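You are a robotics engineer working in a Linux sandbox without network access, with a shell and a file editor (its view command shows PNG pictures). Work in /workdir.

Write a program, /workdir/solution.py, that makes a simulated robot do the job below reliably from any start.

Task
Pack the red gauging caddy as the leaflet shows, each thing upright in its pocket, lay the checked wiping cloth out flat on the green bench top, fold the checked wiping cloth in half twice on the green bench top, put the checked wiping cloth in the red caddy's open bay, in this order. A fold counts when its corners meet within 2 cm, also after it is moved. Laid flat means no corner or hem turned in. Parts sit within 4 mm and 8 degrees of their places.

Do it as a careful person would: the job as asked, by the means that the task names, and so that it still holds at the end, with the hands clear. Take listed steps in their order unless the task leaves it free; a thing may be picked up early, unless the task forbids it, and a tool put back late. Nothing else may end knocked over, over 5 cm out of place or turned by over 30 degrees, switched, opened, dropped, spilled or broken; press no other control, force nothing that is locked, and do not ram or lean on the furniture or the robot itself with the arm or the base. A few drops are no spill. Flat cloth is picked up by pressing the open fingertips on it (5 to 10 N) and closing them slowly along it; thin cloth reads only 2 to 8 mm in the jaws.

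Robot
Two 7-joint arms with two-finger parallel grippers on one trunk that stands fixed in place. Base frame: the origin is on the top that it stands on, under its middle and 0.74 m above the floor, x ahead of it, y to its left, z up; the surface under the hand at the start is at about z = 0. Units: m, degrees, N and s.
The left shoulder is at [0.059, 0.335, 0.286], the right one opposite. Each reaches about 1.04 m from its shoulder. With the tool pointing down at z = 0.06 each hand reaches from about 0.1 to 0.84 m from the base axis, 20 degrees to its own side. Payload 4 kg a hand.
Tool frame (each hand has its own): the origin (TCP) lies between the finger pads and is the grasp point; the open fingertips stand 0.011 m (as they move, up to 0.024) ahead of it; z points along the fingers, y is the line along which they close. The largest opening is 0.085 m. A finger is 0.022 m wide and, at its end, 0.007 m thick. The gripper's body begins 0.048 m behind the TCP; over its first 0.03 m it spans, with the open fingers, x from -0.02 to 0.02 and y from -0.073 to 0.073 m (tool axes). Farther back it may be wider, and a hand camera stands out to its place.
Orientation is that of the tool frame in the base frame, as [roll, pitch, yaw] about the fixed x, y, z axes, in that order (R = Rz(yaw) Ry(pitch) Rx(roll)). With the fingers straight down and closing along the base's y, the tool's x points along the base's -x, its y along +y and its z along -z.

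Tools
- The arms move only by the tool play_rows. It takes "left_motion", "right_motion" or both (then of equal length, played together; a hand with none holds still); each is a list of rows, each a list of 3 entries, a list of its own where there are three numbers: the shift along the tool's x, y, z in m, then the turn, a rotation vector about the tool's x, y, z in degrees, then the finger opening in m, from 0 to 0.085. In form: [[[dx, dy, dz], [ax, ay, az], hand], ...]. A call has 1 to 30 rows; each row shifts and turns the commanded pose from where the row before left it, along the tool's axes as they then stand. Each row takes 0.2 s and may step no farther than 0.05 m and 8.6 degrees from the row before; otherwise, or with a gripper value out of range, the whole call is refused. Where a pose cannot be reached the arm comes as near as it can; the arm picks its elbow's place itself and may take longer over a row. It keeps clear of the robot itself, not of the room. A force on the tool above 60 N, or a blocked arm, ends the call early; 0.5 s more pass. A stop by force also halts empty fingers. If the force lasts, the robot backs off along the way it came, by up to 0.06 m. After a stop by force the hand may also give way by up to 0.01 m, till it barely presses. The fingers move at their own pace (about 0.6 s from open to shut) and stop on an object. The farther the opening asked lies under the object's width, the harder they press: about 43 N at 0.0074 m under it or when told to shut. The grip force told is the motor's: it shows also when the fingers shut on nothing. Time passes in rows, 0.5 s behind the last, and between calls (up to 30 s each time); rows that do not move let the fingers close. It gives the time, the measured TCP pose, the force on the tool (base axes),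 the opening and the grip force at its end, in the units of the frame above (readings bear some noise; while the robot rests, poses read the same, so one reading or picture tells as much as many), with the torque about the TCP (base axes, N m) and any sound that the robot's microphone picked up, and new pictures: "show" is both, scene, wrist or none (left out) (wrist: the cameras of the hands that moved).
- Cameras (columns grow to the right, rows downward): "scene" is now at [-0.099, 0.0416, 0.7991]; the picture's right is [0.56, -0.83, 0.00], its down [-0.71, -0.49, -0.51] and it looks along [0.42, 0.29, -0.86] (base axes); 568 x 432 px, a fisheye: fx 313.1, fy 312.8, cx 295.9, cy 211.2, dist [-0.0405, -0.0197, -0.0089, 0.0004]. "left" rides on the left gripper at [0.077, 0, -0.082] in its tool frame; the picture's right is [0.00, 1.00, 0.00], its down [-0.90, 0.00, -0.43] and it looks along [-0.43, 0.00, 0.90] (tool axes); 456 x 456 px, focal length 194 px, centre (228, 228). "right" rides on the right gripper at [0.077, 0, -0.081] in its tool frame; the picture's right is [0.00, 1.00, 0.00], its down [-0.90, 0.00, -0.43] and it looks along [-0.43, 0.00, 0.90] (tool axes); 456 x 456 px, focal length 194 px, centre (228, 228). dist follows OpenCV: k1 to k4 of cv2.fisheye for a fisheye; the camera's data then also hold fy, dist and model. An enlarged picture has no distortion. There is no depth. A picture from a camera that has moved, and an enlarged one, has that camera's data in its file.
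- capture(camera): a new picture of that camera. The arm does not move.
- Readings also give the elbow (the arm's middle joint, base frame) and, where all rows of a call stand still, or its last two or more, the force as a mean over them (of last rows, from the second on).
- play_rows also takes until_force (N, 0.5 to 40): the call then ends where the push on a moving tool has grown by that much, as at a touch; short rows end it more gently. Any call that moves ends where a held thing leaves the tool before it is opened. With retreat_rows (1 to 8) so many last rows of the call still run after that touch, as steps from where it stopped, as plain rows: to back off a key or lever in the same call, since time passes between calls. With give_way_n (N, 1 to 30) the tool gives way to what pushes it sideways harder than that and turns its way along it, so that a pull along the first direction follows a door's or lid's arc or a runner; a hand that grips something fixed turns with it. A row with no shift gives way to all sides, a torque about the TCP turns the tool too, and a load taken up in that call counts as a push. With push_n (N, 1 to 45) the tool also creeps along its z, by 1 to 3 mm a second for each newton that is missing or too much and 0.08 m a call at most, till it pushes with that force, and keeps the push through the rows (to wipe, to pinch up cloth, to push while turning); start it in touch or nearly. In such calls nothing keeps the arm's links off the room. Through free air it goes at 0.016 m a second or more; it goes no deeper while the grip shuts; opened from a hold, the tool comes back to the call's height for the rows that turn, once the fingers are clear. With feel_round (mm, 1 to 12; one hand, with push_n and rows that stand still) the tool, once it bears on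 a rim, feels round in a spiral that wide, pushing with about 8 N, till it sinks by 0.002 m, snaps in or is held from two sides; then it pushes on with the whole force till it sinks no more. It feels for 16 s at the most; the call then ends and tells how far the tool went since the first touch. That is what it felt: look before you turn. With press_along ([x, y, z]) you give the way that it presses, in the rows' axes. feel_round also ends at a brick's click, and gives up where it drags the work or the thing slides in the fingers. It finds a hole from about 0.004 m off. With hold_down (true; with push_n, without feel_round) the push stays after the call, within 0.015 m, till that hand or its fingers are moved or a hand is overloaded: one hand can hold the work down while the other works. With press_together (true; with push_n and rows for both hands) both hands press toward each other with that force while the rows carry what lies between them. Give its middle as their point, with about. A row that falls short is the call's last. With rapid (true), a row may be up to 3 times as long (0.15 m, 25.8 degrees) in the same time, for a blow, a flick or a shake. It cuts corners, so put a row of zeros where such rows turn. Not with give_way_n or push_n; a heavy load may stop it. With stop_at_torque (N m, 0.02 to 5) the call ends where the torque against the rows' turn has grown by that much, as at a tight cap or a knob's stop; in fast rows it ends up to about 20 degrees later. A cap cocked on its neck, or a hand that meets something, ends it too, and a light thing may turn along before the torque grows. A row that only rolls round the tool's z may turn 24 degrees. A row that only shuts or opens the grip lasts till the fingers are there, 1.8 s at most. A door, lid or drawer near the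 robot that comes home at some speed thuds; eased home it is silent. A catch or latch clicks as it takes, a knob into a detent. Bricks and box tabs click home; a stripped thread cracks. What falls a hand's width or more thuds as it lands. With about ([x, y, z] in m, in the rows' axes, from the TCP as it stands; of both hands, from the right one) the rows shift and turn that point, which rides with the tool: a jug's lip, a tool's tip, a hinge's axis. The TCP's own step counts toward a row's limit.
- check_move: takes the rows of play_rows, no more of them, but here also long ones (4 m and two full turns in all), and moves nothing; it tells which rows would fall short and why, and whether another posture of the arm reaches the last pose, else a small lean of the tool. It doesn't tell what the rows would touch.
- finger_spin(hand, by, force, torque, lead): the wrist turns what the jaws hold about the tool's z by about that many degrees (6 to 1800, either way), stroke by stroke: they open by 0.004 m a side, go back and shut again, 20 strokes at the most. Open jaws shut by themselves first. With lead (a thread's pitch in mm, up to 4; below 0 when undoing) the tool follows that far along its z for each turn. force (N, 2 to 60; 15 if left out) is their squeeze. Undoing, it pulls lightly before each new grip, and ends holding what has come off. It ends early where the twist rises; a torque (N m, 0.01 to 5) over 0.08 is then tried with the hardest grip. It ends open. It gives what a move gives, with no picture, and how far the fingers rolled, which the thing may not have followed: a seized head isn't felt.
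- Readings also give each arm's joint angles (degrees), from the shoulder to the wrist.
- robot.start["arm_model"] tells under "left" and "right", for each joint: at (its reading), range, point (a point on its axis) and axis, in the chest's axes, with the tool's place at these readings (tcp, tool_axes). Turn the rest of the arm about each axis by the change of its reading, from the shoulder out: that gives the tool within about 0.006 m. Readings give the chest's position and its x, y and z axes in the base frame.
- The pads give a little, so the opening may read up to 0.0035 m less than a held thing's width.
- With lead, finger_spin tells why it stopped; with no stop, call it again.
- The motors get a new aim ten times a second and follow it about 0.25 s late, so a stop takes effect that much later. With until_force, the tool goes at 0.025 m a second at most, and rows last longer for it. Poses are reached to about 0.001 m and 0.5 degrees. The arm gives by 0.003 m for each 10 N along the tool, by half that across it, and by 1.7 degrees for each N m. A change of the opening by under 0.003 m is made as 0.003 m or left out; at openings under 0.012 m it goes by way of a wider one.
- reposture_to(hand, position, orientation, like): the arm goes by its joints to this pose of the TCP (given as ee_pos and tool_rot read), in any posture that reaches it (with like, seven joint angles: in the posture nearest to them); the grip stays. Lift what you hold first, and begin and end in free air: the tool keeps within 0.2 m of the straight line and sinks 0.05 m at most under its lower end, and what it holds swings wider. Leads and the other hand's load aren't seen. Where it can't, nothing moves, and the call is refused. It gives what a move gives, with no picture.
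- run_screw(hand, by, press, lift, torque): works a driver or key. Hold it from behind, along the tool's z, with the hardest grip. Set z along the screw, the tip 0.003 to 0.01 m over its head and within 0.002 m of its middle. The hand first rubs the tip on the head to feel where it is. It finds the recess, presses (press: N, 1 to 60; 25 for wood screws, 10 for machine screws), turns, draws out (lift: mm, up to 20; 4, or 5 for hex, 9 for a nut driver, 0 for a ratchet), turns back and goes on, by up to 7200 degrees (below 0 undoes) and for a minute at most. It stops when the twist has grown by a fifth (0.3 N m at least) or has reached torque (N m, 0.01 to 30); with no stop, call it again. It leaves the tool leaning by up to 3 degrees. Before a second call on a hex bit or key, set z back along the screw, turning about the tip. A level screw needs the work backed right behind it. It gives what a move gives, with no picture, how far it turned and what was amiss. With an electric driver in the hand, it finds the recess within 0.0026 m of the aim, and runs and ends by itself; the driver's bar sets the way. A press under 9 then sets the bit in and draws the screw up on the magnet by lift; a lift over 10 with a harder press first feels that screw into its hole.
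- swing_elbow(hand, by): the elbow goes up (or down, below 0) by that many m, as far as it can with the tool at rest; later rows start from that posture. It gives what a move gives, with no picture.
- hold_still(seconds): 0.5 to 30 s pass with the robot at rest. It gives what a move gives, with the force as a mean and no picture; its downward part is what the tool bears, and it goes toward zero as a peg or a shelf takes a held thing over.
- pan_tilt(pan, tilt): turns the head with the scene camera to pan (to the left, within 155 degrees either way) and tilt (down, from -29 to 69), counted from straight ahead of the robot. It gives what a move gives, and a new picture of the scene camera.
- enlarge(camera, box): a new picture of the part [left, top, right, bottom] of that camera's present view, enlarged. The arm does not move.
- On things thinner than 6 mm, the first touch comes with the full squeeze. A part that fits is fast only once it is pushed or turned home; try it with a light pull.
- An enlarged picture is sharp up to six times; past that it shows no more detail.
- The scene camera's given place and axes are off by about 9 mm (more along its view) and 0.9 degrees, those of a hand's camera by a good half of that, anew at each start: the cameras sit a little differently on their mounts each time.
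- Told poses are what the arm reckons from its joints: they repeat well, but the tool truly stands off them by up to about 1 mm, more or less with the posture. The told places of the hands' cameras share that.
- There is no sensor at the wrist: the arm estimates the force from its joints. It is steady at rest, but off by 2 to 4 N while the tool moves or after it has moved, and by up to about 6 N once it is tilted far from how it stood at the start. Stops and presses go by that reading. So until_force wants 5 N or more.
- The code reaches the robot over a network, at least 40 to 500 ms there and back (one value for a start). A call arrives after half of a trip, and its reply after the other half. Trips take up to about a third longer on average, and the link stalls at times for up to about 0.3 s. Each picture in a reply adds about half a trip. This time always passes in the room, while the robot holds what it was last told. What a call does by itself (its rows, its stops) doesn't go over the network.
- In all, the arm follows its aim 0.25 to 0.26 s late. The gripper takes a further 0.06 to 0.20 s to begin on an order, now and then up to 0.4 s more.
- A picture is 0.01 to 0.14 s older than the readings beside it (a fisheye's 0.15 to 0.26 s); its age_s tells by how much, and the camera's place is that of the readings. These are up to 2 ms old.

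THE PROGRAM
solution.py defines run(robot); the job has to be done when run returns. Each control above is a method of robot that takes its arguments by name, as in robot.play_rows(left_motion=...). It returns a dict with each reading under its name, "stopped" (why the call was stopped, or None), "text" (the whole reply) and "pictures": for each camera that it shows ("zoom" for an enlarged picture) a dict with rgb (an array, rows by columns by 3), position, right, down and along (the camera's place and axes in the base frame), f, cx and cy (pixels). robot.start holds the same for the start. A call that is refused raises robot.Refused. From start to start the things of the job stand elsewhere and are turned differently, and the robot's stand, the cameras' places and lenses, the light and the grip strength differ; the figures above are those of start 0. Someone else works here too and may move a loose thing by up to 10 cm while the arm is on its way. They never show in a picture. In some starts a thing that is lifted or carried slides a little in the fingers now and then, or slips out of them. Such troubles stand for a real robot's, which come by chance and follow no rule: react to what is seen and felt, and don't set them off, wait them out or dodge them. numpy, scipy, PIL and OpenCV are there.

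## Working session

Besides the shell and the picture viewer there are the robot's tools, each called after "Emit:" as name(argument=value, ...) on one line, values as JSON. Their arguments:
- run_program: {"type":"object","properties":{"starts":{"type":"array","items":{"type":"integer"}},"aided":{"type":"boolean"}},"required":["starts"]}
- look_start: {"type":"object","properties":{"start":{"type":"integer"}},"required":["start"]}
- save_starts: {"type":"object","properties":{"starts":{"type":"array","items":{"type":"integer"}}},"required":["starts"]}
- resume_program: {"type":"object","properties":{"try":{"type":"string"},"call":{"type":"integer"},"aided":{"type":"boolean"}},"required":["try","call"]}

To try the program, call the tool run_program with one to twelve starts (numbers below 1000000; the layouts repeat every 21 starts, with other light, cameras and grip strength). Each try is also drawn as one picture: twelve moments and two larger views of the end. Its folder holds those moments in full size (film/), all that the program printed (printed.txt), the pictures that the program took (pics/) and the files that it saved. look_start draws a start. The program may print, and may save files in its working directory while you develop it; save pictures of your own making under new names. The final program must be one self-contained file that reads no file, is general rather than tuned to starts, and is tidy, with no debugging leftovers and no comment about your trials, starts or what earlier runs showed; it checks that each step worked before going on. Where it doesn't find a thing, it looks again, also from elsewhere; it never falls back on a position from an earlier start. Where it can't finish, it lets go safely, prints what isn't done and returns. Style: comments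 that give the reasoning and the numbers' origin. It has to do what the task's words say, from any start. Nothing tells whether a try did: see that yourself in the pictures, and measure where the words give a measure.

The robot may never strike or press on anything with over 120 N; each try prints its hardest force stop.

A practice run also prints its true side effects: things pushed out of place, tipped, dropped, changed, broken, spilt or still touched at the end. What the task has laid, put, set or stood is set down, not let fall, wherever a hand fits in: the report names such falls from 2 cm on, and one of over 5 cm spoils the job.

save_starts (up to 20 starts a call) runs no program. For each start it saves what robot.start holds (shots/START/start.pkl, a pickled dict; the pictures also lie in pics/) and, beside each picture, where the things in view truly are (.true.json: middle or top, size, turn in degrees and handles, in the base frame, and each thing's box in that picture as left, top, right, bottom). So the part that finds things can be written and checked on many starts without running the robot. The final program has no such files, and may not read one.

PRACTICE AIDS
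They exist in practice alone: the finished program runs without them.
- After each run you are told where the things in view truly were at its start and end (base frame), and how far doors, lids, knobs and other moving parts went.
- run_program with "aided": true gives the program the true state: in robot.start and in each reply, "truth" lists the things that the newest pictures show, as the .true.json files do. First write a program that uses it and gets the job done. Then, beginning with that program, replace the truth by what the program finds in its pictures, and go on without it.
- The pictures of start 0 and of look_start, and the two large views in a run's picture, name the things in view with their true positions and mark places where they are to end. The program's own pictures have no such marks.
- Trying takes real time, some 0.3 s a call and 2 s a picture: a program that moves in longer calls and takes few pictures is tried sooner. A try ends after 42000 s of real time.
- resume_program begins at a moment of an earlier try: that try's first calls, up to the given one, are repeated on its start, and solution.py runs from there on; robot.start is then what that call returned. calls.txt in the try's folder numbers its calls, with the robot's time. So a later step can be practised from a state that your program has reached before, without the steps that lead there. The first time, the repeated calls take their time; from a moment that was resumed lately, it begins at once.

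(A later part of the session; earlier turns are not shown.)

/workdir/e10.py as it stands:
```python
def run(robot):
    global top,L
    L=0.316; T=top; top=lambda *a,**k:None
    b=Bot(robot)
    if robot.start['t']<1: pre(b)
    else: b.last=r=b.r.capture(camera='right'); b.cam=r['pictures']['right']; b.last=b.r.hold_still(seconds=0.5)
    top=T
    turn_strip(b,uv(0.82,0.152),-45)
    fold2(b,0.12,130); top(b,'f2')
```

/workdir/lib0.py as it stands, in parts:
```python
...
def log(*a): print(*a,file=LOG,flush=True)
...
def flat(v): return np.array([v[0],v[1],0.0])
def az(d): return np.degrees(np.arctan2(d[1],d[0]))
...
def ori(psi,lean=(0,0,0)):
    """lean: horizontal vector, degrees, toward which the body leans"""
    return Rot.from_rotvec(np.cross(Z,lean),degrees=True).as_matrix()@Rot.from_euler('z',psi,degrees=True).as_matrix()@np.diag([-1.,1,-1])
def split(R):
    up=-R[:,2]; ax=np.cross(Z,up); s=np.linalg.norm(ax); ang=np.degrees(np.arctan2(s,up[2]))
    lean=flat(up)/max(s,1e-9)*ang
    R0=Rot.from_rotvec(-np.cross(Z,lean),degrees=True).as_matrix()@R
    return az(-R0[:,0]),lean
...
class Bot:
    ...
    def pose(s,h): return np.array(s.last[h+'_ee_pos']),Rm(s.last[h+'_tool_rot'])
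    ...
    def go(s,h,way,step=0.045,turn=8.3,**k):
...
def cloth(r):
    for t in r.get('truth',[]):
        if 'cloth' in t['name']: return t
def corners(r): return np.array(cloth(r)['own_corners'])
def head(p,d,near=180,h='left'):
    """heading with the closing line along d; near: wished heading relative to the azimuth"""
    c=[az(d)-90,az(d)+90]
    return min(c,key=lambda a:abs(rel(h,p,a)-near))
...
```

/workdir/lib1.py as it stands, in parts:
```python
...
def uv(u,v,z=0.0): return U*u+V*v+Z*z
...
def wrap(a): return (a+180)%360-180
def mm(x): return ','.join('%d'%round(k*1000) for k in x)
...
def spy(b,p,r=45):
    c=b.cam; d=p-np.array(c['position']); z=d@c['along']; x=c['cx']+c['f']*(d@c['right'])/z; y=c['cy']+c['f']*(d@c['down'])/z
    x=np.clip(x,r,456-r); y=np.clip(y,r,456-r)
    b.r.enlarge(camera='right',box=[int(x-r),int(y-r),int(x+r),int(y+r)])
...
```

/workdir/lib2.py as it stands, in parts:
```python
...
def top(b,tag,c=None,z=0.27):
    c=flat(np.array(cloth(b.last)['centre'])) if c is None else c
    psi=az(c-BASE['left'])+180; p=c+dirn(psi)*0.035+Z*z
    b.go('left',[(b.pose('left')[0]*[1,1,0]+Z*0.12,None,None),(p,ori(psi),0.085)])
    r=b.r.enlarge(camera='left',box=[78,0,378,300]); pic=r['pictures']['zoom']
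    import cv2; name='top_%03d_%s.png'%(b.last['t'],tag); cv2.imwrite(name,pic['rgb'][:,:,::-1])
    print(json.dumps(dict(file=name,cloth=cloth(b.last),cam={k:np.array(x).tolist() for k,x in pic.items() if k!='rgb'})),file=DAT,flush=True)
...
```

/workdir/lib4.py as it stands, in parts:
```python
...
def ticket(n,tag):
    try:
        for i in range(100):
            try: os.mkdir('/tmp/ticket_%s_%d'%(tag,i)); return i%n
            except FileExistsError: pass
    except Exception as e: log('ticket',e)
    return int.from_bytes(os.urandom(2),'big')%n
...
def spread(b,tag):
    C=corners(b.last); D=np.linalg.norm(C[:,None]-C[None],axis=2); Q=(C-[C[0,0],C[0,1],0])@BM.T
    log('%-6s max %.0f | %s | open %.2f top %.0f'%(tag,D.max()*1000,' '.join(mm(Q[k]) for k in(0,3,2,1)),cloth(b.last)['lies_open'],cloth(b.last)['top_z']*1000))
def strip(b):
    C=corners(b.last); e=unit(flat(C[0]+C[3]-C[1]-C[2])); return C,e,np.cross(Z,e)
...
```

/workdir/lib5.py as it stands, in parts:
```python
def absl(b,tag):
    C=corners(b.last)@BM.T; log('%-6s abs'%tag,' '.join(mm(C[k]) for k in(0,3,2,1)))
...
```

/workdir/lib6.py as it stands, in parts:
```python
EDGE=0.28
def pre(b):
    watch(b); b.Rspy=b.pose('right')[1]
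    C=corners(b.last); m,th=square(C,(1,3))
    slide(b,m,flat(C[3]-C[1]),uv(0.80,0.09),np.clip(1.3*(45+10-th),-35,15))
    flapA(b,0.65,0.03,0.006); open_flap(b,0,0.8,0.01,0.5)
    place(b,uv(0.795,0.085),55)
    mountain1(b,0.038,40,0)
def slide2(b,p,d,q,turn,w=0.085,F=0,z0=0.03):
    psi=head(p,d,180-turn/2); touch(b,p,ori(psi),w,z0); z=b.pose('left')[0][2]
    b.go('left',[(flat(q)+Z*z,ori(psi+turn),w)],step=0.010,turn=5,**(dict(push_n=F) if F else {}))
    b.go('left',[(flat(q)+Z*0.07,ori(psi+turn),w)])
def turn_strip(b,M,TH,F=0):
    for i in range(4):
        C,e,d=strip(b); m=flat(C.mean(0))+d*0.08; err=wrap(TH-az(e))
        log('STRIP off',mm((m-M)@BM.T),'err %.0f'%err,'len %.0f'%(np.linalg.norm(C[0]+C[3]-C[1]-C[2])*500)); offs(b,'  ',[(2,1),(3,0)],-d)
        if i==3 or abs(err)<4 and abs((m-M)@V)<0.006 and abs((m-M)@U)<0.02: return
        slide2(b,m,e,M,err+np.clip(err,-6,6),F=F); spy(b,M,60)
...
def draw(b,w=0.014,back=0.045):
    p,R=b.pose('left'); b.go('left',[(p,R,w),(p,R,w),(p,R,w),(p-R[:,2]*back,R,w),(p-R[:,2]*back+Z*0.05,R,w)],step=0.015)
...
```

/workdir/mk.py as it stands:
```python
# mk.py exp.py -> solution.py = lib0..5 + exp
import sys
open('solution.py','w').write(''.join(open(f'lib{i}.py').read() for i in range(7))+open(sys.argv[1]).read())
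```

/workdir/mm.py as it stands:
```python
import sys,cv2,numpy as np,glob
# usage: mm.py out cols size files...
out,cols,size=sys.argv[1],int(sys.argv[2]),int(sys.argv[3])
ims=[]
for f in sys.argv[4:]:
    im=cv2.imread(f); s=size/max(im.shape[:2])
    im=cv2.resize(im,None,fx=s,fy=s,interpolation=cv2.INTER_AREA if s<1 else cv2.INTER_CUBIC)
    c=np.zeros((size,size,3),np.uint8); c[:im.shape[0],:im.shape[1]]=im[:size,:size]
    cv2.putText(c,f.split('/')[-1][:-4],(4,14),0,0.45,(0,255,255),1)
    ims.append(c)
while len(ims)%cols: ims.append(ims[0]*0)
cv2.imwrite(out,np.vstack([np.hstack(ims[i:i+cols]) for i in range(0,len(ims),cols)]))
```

Emit:
resume_program(try="016_start4", call=46, aided=true)

```text
start 4: the program ran to its end; ended at 133 s after 25 calls; force stops 0; side effects: none; picture: runs/017_start4/film.png
truly, at the start (base frame, m): dip bottle middle [0.115, 0.092, 0.048], turned 76.0 degrees; dip bottle middle [0.188, 0.162, 0.048], turned 27.0 degrees; dip tape middle [-0.004, 0.152, 0.032], turned -93.0 degrees; water paste tub middle [0.192, -0.087, 0.026], turned 45.0 degrees; fuel paste tub middle [0.182, 0.045, 0.029], turned -81.0 degrees; dip weight middle [0.28, 0.075, 0.044], turned 96.0 degrees; safety torch middle [0.114, 0.245, 0.048], turned 115.0 degrees; cased thermometer middle [0.117, -0.018, 0.072], turned -135.0 degrees; checked wiping cloth middle [0.536, 0.587, 0.004], its own corners [[0.488, 0.621, 0.002], [0.333, 0.5, 0.014], [0.628, 0.589, 0.002], [0.737, 0.661, 0.001]], 70% lying open; green bench top top [0.403, 0.304, 0.0], turned -135.0 degrees; red caddy's open bay top [0.218, 0.425, 0.004], turned -135.0 degrees; leaflet middle [0.548, 0.133, 0.133], turned -139.0 degrees; gauging caddy middle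 [0.269, 0.375, 0.019], turned -135.0 degrees
truly, at the end (base frame, m): dip bottle middle [0.115, 0.092, 0.048], turned 76.0 degrees; dip bottle middle [0.188, 0.162, 0.048], turned 27.0 degrees; dip tape middle [-0.004, 0.152, 0.032], turned -93.0 degrees; water paste tub middle [0.192, -0.087, 0.026], turned 45.0 degrees; fuel paste tub middle [0.182, 0.045, 0.029], turned -81.0 degrees; dip weight middle [0.28, 0.075, 0.044], turned 96.0 degrees; safety torch middle [0.114, 0.245, 0.048], turned 115.0 degrees; cased thermometer middle [0.117, -0.018, 0.072], turned -135.0 degrees; checked wiping cloth middle [0.518, 0.626, 0.007], its own corners [[0.515, 0.519, 0.001], [0.511, 0.526, 0.006], [0.531, 0.514, 0.001], [0.504, 0.524, 0.003]], 27% lying open; green bench top top [0.403, 0.304, 0.0], turned -135.0 degrees; red caddy's open bay top [0.218, 0.425, 0.004], turned -135.0 degrees; gauging caddy middle [0.269, 0.375, 0.019], turned -135.0 degrees; leaflet middle [0.548, 0.133, 0.133], turned -139.0 degrees
```

```bash
cd /workdir; cat runs/017_start4/log.txt; ls runs/017_start4/pics/*.png; python mm.py /tmp/m.png 4 380 $(ls runs/017_start4/pics/*zoom.png) $(ls runs/017_start4/pics/*left.png | tail -1)
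```

```text
STRIP off -47,-101,0 err -100 len 319
   2-1:7,-8,11 3-0:4,-11,4 0.53 0.017
STRIP off -2,-1,0 err 3 len 317
   2-1:7,-12,5 3-0:4,-10,4 0.53 0.017
  held length 21
strip  abs 730,-8,1 727,3,4 744,320,5 750,308,-4
left SHORT at [ 0.3746  0.7929 -0.004 ] err [ 0.0075 -0.0094 -0.019 ] q [-89.8, 91.2, -45.1, 37.6, -3.3, 92.7, 31.3]
  faces 36.0 F [17.0, 2.7, -21.5] q [-89.8, 91.2, -45.1, 37.6, -3.3, 92.7, 31.3]
held   abs 730,-8,1 726,4,4 744,321,4 750,309,-5
left SHORT at [0.3953 0.7692 0.1315] err [-0.0068  0.0064  0.0191] q [-79.7, 50.7, -34.8, 73.1, 8.9, 65.6, 9.6]
page   abs 730,2,1 727,14,4 756,296,91 799,296,60
page   abs 730,2,1 727,14,4 733,156,133 825,200,99
page   abs 730,2,1 727,14,5 750,17,78 744,35,79
page   abs 731,3,1 727,14,3 741,-13,1 735,11,10
end    max 30 | 0,0,1 -4,11,3 10,-16,1 4,8,10 | open 0.27 top 34
F2     max 29 | 0,0,1 -4,11,3 8,-15,1 2,8,6 | open 0.27 top 34
F2     abs 731,3,1 727,14,3 739,-12,1 733,11,6
runs/017_start4/pics/061_right.png
runs/017_start4/pics/062_right.png
runs/017_start4/pics/070_zoom.png
runs/017_start4/pics/072_left.png
runs/017_start4/pics/074_zoom.png
runs/017_start4/pics/077_zoom.png
runs/017_start4/pics/079_zoom.png
runs/017_start4/pics/081_zoom.png
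runs/017_start4/pics/084_zoom.png
runs/017_start4/pics/086_zoom.png
runs/017_start4/pics/088_zoom.png
runs/017_start4/pics/091_zoom.png
```

View /tmp/m.png

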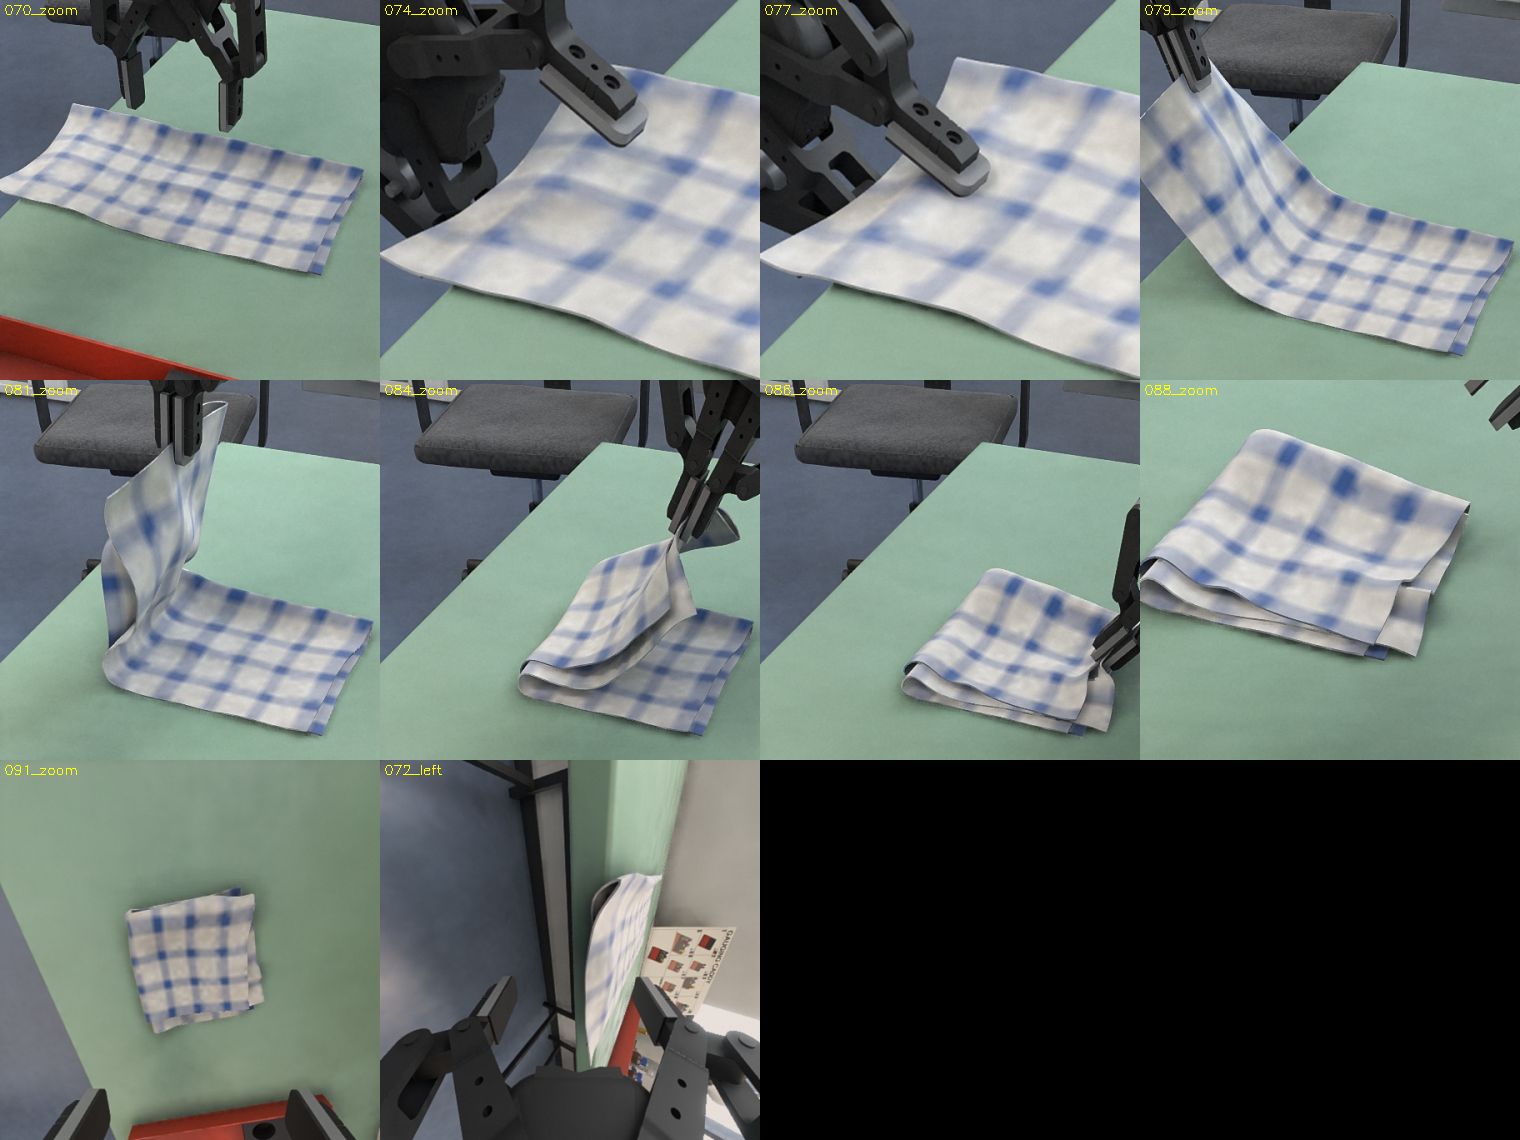

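```bash
cd /workdir
cat >> lib6.py <<'E'
def faces(b,t,e,down=30,w=0.045,pics=True):
    R=ori(head(t,e,180),-e*(90-down)); c=t-R[:,2]*0.024
    p=b.pose('left')[0]; s=c-e*0.05
    b.go('left',[(flat(p)*0.3+flat(s)*0.7+Z*0.10,R,w),(s+Z*0.05,R,w),(s,R,w)]); b.go('left',[(c,R,w)],step=0.015)
    if pics: spy(b,t,25)
    b.go('left',[(c,R,0)])
    log('  faces %.1f'%(b.last['left_grip_width']*1000),'F',b.last['left_ft_force'])
    if pics: spy(b,t,25)
    return split(R)[0]
def stow4(b,e,d,kind,path=0,pics=True):
    """kind 0: by the second spine, 1: by the long hems, 2: by the short hems"""
    C=corners(b.last); m=flat(C.mean(0))+d*0.078-e*0.078
    out=[-e,-d,e][kind]; turn=wrap(az(V)-az(out))
    if kind==2: turn=-np.sign(np.cross(e,d)[2])*abs(turn)
    M=uv(0.80,EDGE+0.032-0.08); slide2(b,m,d if kind else e,M,turn+np.clip(turn,-4,4),z0=0.05); spread(b,'slid'); absl(b,'slid'); spy(b,M,45)
    t=uv(0.80,EDGE+0.007,0.005); psi=faces(b,t,-V,w=0.05,pics=pics); spread(b,'held')
    def at(p,psi,lean): R=ori(psi,lean); return (p-R[:,2]*0.024,R,0)
    b.go('left',[at(uv(.80,.275,.05),psi,V*45),at(uv(.80,.24,.12),psi,V*20),at(uv(.80,.20,.175),psi,V*0),at(uv(.76,.17,.20),psi,V*0)],step=0.02); spread(b,'hang'); spy(b,uv(.76,.17,.12),50)
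    v=0.146; psi=-45
    b.go('left',[at(uv(.62,v,.205),psi,U*0),at(uv(.50,v,.205),psi,U*15),at(uv(.395,v,.19),psi,U*25)],step=0.025); spread(b,'over'); absl(b,'over'); b.r.capture(camera='scene')
    P=[[(.39,.15,25),(.40,.125,28),(.435,.095,32),(.475,.055,35),(.511,.014,35)],
       [(.385,.15,25),(.39,.13,28),(.42,.11,32),(.47,.075,35),(.50,.045,35),(.511,.014,35)]][path]
    b.go('left',[at(uv(u,v,z),psi,U*l) for u,z,l in P],step=0.012); spread(b,'down'); log('F',b.last['left_ft_force'])
    draw(b,0.018); spread(b,'BAY'); absl(b,'BAY'); log('outline',[mm(np.array(c)@BM.T) for c in cloth(b.last)['corners']])
    top(b,'bay',uv(0.50,0.146),0.22)
E
sed -i "s/fold2(b,0.12,130); top(b,'f2')/e,d=fold2(b,0.12,130); top(b,'f2'); stow4(b,e,d,0)/" e10.py; python mk.py e10.py
```

```text
(no output)
```

Emit:
resume_program(try="016_start4", call=46, aided=true)

```text
start 4: the program ran to its end; ended at 166 s after 42 calls; force stops 0; side effects: none; picture: runs/018_start4/film.png
truly, at the start (base frame, m): dip bottle middle [0.115, 0.092, 0.048], turned 76.0 degrees; dip bottle middle [0.188, 0.162, 0.048], turned 27.0 degrees; dip tape middle [-0.004, 0.152, 0.032], turned -93.0 degrees; water paste tub middle [0.192, -0.087, 0.026], turned 45.0 degrees; fuel paste tub middle [0.182, 0.045, 0.029], turned -81.0 degrees; dip weight middle [0.28, 0.075, 0.044], turned 96.0 degrees; safety torch middle [0.114, 0.245, 0.048], turned 115.0 degrees; cased thermometer middle [0.117, -0.018, 0.072], turned -135.0 degrees; checked wiping cloth middle [0.536, 0.587, 0.004], its own corners [[0.488, 0.621, 0.002], [0.333, 0.5, 0.014], [0.628, 0.589, 0.002], [0.737, 0.661, 0.001]], 70% lying open; green bench top top [0.403, 0.304, 0.0], turned -135.0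 degrees; red caddy's open bay top [0.218, 0.425, 0.004], turned -135.0 degrees; leaflet middle [0.548, 0.133, 0.133], turned -139.0 degrees; gauging caddy middle [0.269, 0.375, 0.019], turned -135.0 degrees
truly, at the end (base frame, m): dip bottle middle [0.115, 0.092, 0.048], turned 76.0 degrees; dip bottle middle [0.188, 0.162, 0.048], turned 27.0 degrees; dip tape middle [-0.004, 0.152, 0.032], turned -93.0 degrees; water paste tub middle [0.192, -0.087, 0.026], turned 45.0 degrees; fuel paste tub middle [0.182, 0.045, 0.029], turned -81.0 degrees; dip weight middle [0.28, 0.075, 0.044], turned 96.0 degrees; safety torch middle [0.114, 0.245, 0.048], turned 115.0 degrees; cased thermometer middle [0.117, -0.018, 0.072], turned -135.0 degrees; checked wiping cloth middle [0.201, 0.435, 0.02], its own corners [[0.219, 0.334, 0.005], [0.234, 0.36, 0.018], [0.263, 0.443, 0.005], [0.218, 0.508, 0.018]], 24% lying open; green bench top top [0.403, 0.304, 0.0], turned -135.0 degrees; red caddy's open bay top [0.219, 0.426, 0.004], turned -135.0 degrees; gauging caddy middle [0.269, 0.376, 0.019], turned -135.0 degrees; leaflet middle [0.548, 0.133, 0.133], turned -139.0 degrees
```

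```bash
cd /workdir; cat runs/018_start4/log.txt; python mm.py /tmp/m.png 5 310 $(ls runs/018_start4/pics/*zoom.png) $(ls runs/018_start4/pics/*scene.png | tail -1)
```

```text
STRIP off -47,-101,0 err -100 len 319
   2-1:7,-8,11 3-0:4,-11,4 0.53 0.017
STRIP off -2,-1,0 err 2 len 317
   2-1:6,-11,6 3-0:4,-12,4 0.53 0.017
  held length 22
strip  abs 734,-10,1 730,2,4 741,318,6 747,307,-4
  faces 9.9 F [-1.8, 0.2, 1.2]
held   abs 734,-10,1 730,2,4 745,318,12 748,308,-2
page   abs 735,-9,1 730,2,4 742,273,98 747,310,-3
page   abs 735,-9,1 730,2,4 782,99,124 729,258,3
page   abs 735,-9,1 730,2,4 771,2,83 707,151,5
page   abs 734,-10,1 730,2,4 771,-25,1 701,150,1
end    max 189 | 0,0,1 -4,12,4 37,-16,1 -33,160,1 | open 0.32 top 44
F2     max 193 | 0,0,1 -4,11,4 26,-23,1 -34,160,1 | open 0.33 top 38
F2     abs 735,-9,1 730,2,4 761,-33,1 701,151,1
slid   max 193 | 0,0,1 -6,11,4 28,-20,1 -57,153,1 | open 0.34 top 31
slid   abs 736,108,1 730,120,4 764,88,1 679,262,1
  faces 2.3 F [-1.9, -1.8, 6.0]
held   max 194 | 0,0,1 -5,11,4 31,-20,1 -55,154,1 | open 0.34 top 27
hang   max 146 | 0,0,14 68,-24,2 64,-53,1 11,34,105 | open 0.13 top 222
over   max 240 | 0,0,9 151,156,32 105,32,8 -30,14,103 | open 0.20 top 214
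over   abs 387,84,9 538,240,32 492,116,8 357,98,103
down   max 175 | 0,0,5 122,124,19 108,45,5 30,8,18 | open 0.23 top 63
F [-2.2, -3.1, 13.7]
BAY    max 174 | 0,0,5 122,124,18 108,46,5 29,8,18 | open 0.24 top 63
BAY    abs 391,81,5 513,205,18 499,127,5 420,89,18
outline ['505,102,9', '506,236,14', '426,239,31', '365,83,15']
```

View /tmp/m.png

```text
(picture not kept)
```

```bash
cd /workdir; P=runs/018_start4/pics; python mm.py /tmp/m.png 3 520 $P/074_zoom.png $P/077_zoom.png $P/079_zoom.png $P/081_zoom.png runs/017_start4/pics/072_left.png runs/017_start4/pics/081_zoom.png; sed -n 47,66p runs/018_start4/calls.txt
```

```text
47 99.0 s capture
48 100.1 s hold_still
49 103.5 s play_rows
50 104.8 s play_rows
51 109.8 s play_rows
52 110.8 s play_rows
53 110.9 s enlarge
54 114.0 s play_rows
55 115.4 s play_rows
56 115.5 s enlarge
57 117.0 s play_rows
58 117.0 s enlarge
59 119.3 s play_rows
60 119.4 s enlarge
61 121.3 s play_rows
62 121.4 s enlarge
63 123.3 s play_rows
64 123.4 s enlarge
65 125.3 s play_rows
66 125.4 s enlarge
```

View /tmp/m.png

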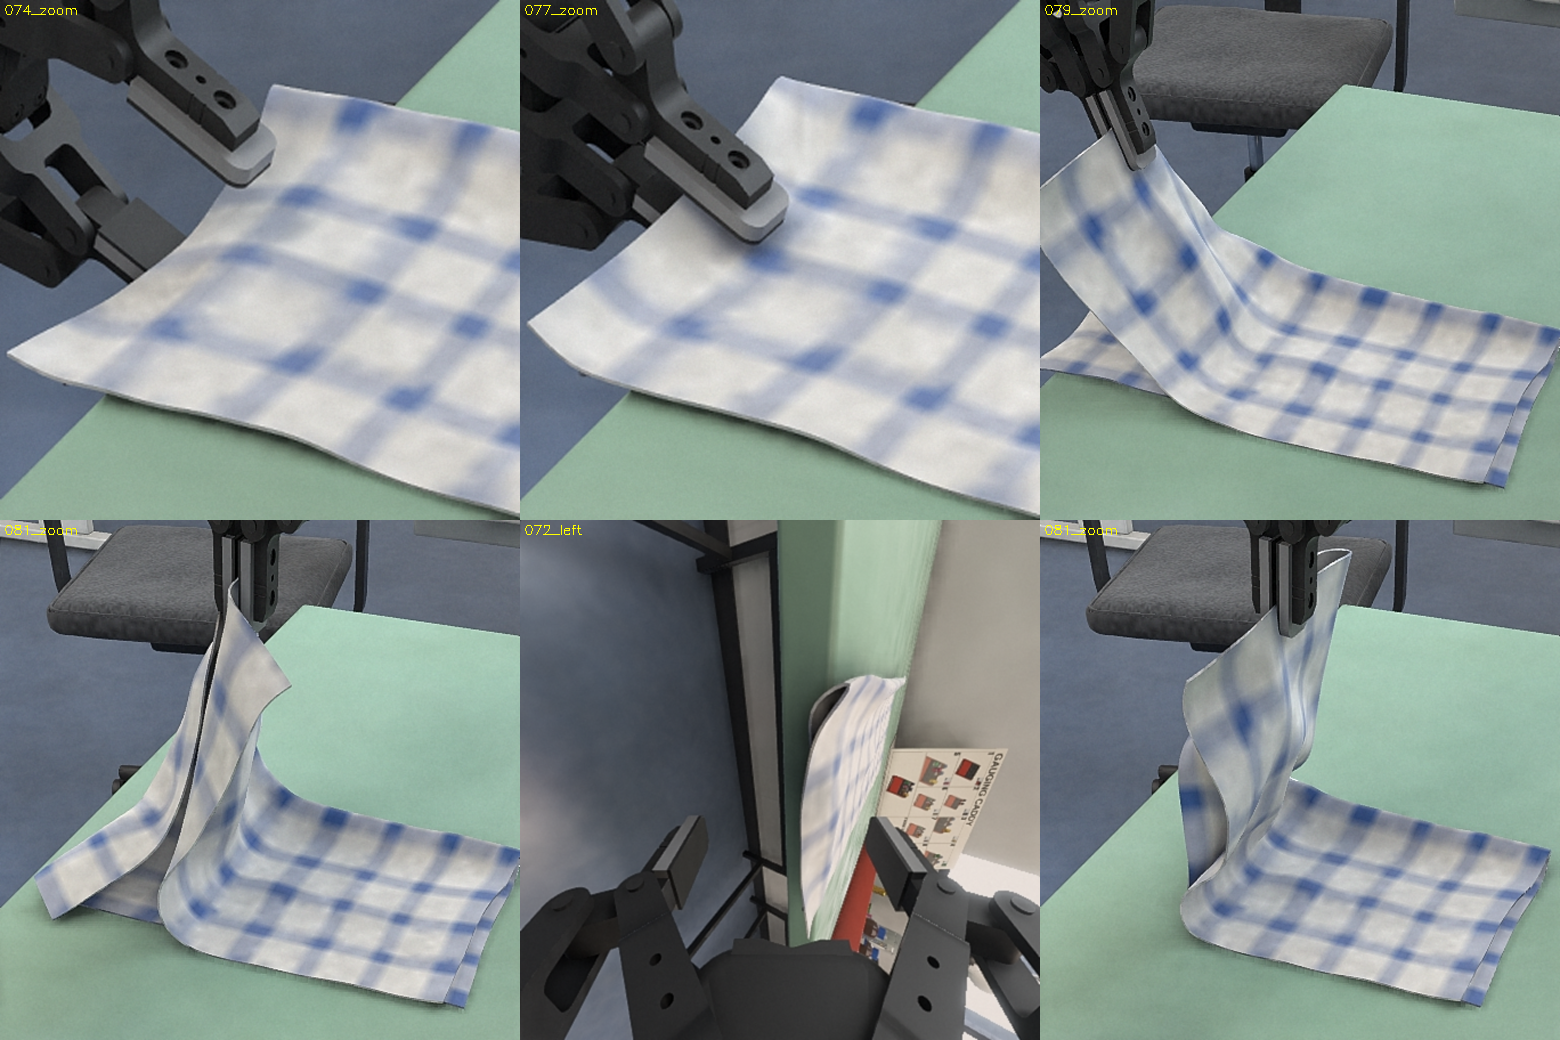

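```bash
cd /workdir
cat >> lib6.py <<'E'
def faces(b,t,e,down=30,w=0.055,pics=True):
    R=ori(head(t,e,180),-e*(90-down)); c=t-R[:,2]*0.024
    p=b.pose('left')[0]; s=c-e*0.05
    b.go('left',[(flat(p)*0.3+flat(s)*0.7+Z*0.10,R,w),(s+Z*0.05,R,w),(s,R,w),(s-Z*0.005,R,w)]); b.go('left',[(c-Z*0.005,R,w)],step=0.02)
    b.go('left',[(c,R,0.03),(c,R,0.015)]+[(c,R,0)]*4)
    log('  faces %.1f'%(b.last['left_grip_width']*1000),'F',b.last['left_ft_force'])
    if pics: spy(b,t,25)
    return split(R)[0]
def fold2(b,h,p1,aim=0.0,a=0.07,pics=True):
    C,e,d=strip(b); fix=[0,3]
    if e@V>0: e=-e; fix=[1,2]
    far=flat(C[fix].mean(0))+d*a; t=far+e*(EDGE+0.006-far@V)/(e@V)+Z*0.003
    g=L-np.linalg.norm(flat(t-far)); log('  held length %.0f'%(g*1000)); absl(b,'strip')
    psi=faces(b,t,e,pics=pics); absl(b,'held')
    C=corners(b.last); q=flat(C[fix].mean(0))+d*a-e*(g-aim)
    page(b,t,q,psi,e,h,30,p1,pics=pics); spread(b,'end'); draw(b); spread(b,'F2'); absl(b,'F2'); spy(b,q-e*0.05,40)
    return e,d
def page(b,t,q,psi,e,h,p0,p1,zend=0.016,n=12,pics=True):
    way=[]; r=np.linalg.norm(flat(q-t))/2
    for i in range(1,n+1):
        a=np.pi*i/n; s=(1-np.cos(a))/2; R=ori(psi,e*(p0+(p1-p0)*(i/n)**0.65-90))
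        way.append((flat(t+(q-t)*s)+Z*(h*r*np.sin(a)+zend*s+t[2]*(1-s))-R[:,2]*0.024,R,0))
    if pics:
        for k in range(0,n,6): b.go('left',way[k:k+6],step=0.02); spy(b,(t+q)/2+Z*0.06,55); absl(b,'page')
    else: b.go('left',way,step=0.02)
def stow4(b,e,d,kind,path=0,pics=True,over=0.040):
    """kind 0: by the second spine, 1: by the long hems, 2: by the short hems"""
    C=corners(b.last); m=flat(C.mean(0))+d*0.080-e*0.078
    out=[-e,-d,e][kind]; turn=wrap(az(V)-az(out))
    M=uv(0.80,EDGE+over-0.08); slide2(b,m,d if kind!=1 else e,M,turn+np.clip(turn,-3,3),z0=0.05); spread(b,'slid'); absl(b,'slid'); spy(b,M,45)
    t=uv(0.80,EDGE+0.006,0.005); psi=faces(b,t,-V,w=0.06,pics=pics); spread(b,'held')
    def at(p,psi,lean): R=ori(psi,lean); return (p-R[:,2]*0.024,R,0)
    b.go('left',[at(uv(.80,.275,.05),psi,V*45),at(uv(.80,.24,.11),psi,V*20),at(uv(.80,.20,.165),psi,V*0),at(uv(.76,.17,.19),psi,V*0)],step=0.02); spread(b,'hang'); spy(b,uv(.76,.17,.12),50)
    v=0.146; psi=-45; g=over-0.006; ue=0.535-g; H=0.16-g
    b.go('left',[at(uv(.62,v,.195),psi,U*0),at(uv(.50,v,.195),psi,U*15),at(uv(.39,v,.185),psi,U*22)],step=0.025); spread(b,'over'); absl(b,'over')
    P=[[(.385,H+.01),(.395,H-.012),(.43,H-.04),(.47,.05),(ue,.014)],
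       [(.385,H+.01),(.39,H-.005),(.42,H-.02),(.465,.075),(ue-.008,.045),(ue,.014)]][path]
    b.go('left',[at(uv(u,v,z),psi,U*22) for u,z in P],step=0.012); spread(b,'down'); log('F',b.last['left_ft_force'])
    draw(b,0.016); spread(b,'BAY'); absl(b,'BAY'); log('outline',[mm(np.array(c)@BM.T) for c in cloth(b.last)['corners']])
    top(b,'bay',uv(0.50,0.146),0.22)
E
cat > e11.py <<'E'
def run(robot):
    global top,L
    L=0.316; T=top; top=lambda *a,**k:None
    b=Bot(robot); v=ticket(12,'e11'); log('VARIANT',v)
    pre(b); top=T
    cw=v>=9; h=[0.9,0.75][v%2]; a=[0.07,0.055][(v//2)%2]; kind=v%3; path=(v//3)%2
    log('VAR cw',cw,'h',h,'a',a,'kind',kind,'path',path)
    turn_strip(b,uv(0.82,EDGE+(0.044 if cw else 0.038)-0.158),-45 if cw else 135)
    e,d=fold2(b,h,130,0.0,a); top(b,'f2'); stow4(b,e,d,kind,path)
E
python mk.py e11.py
```

```text
(no output)
```

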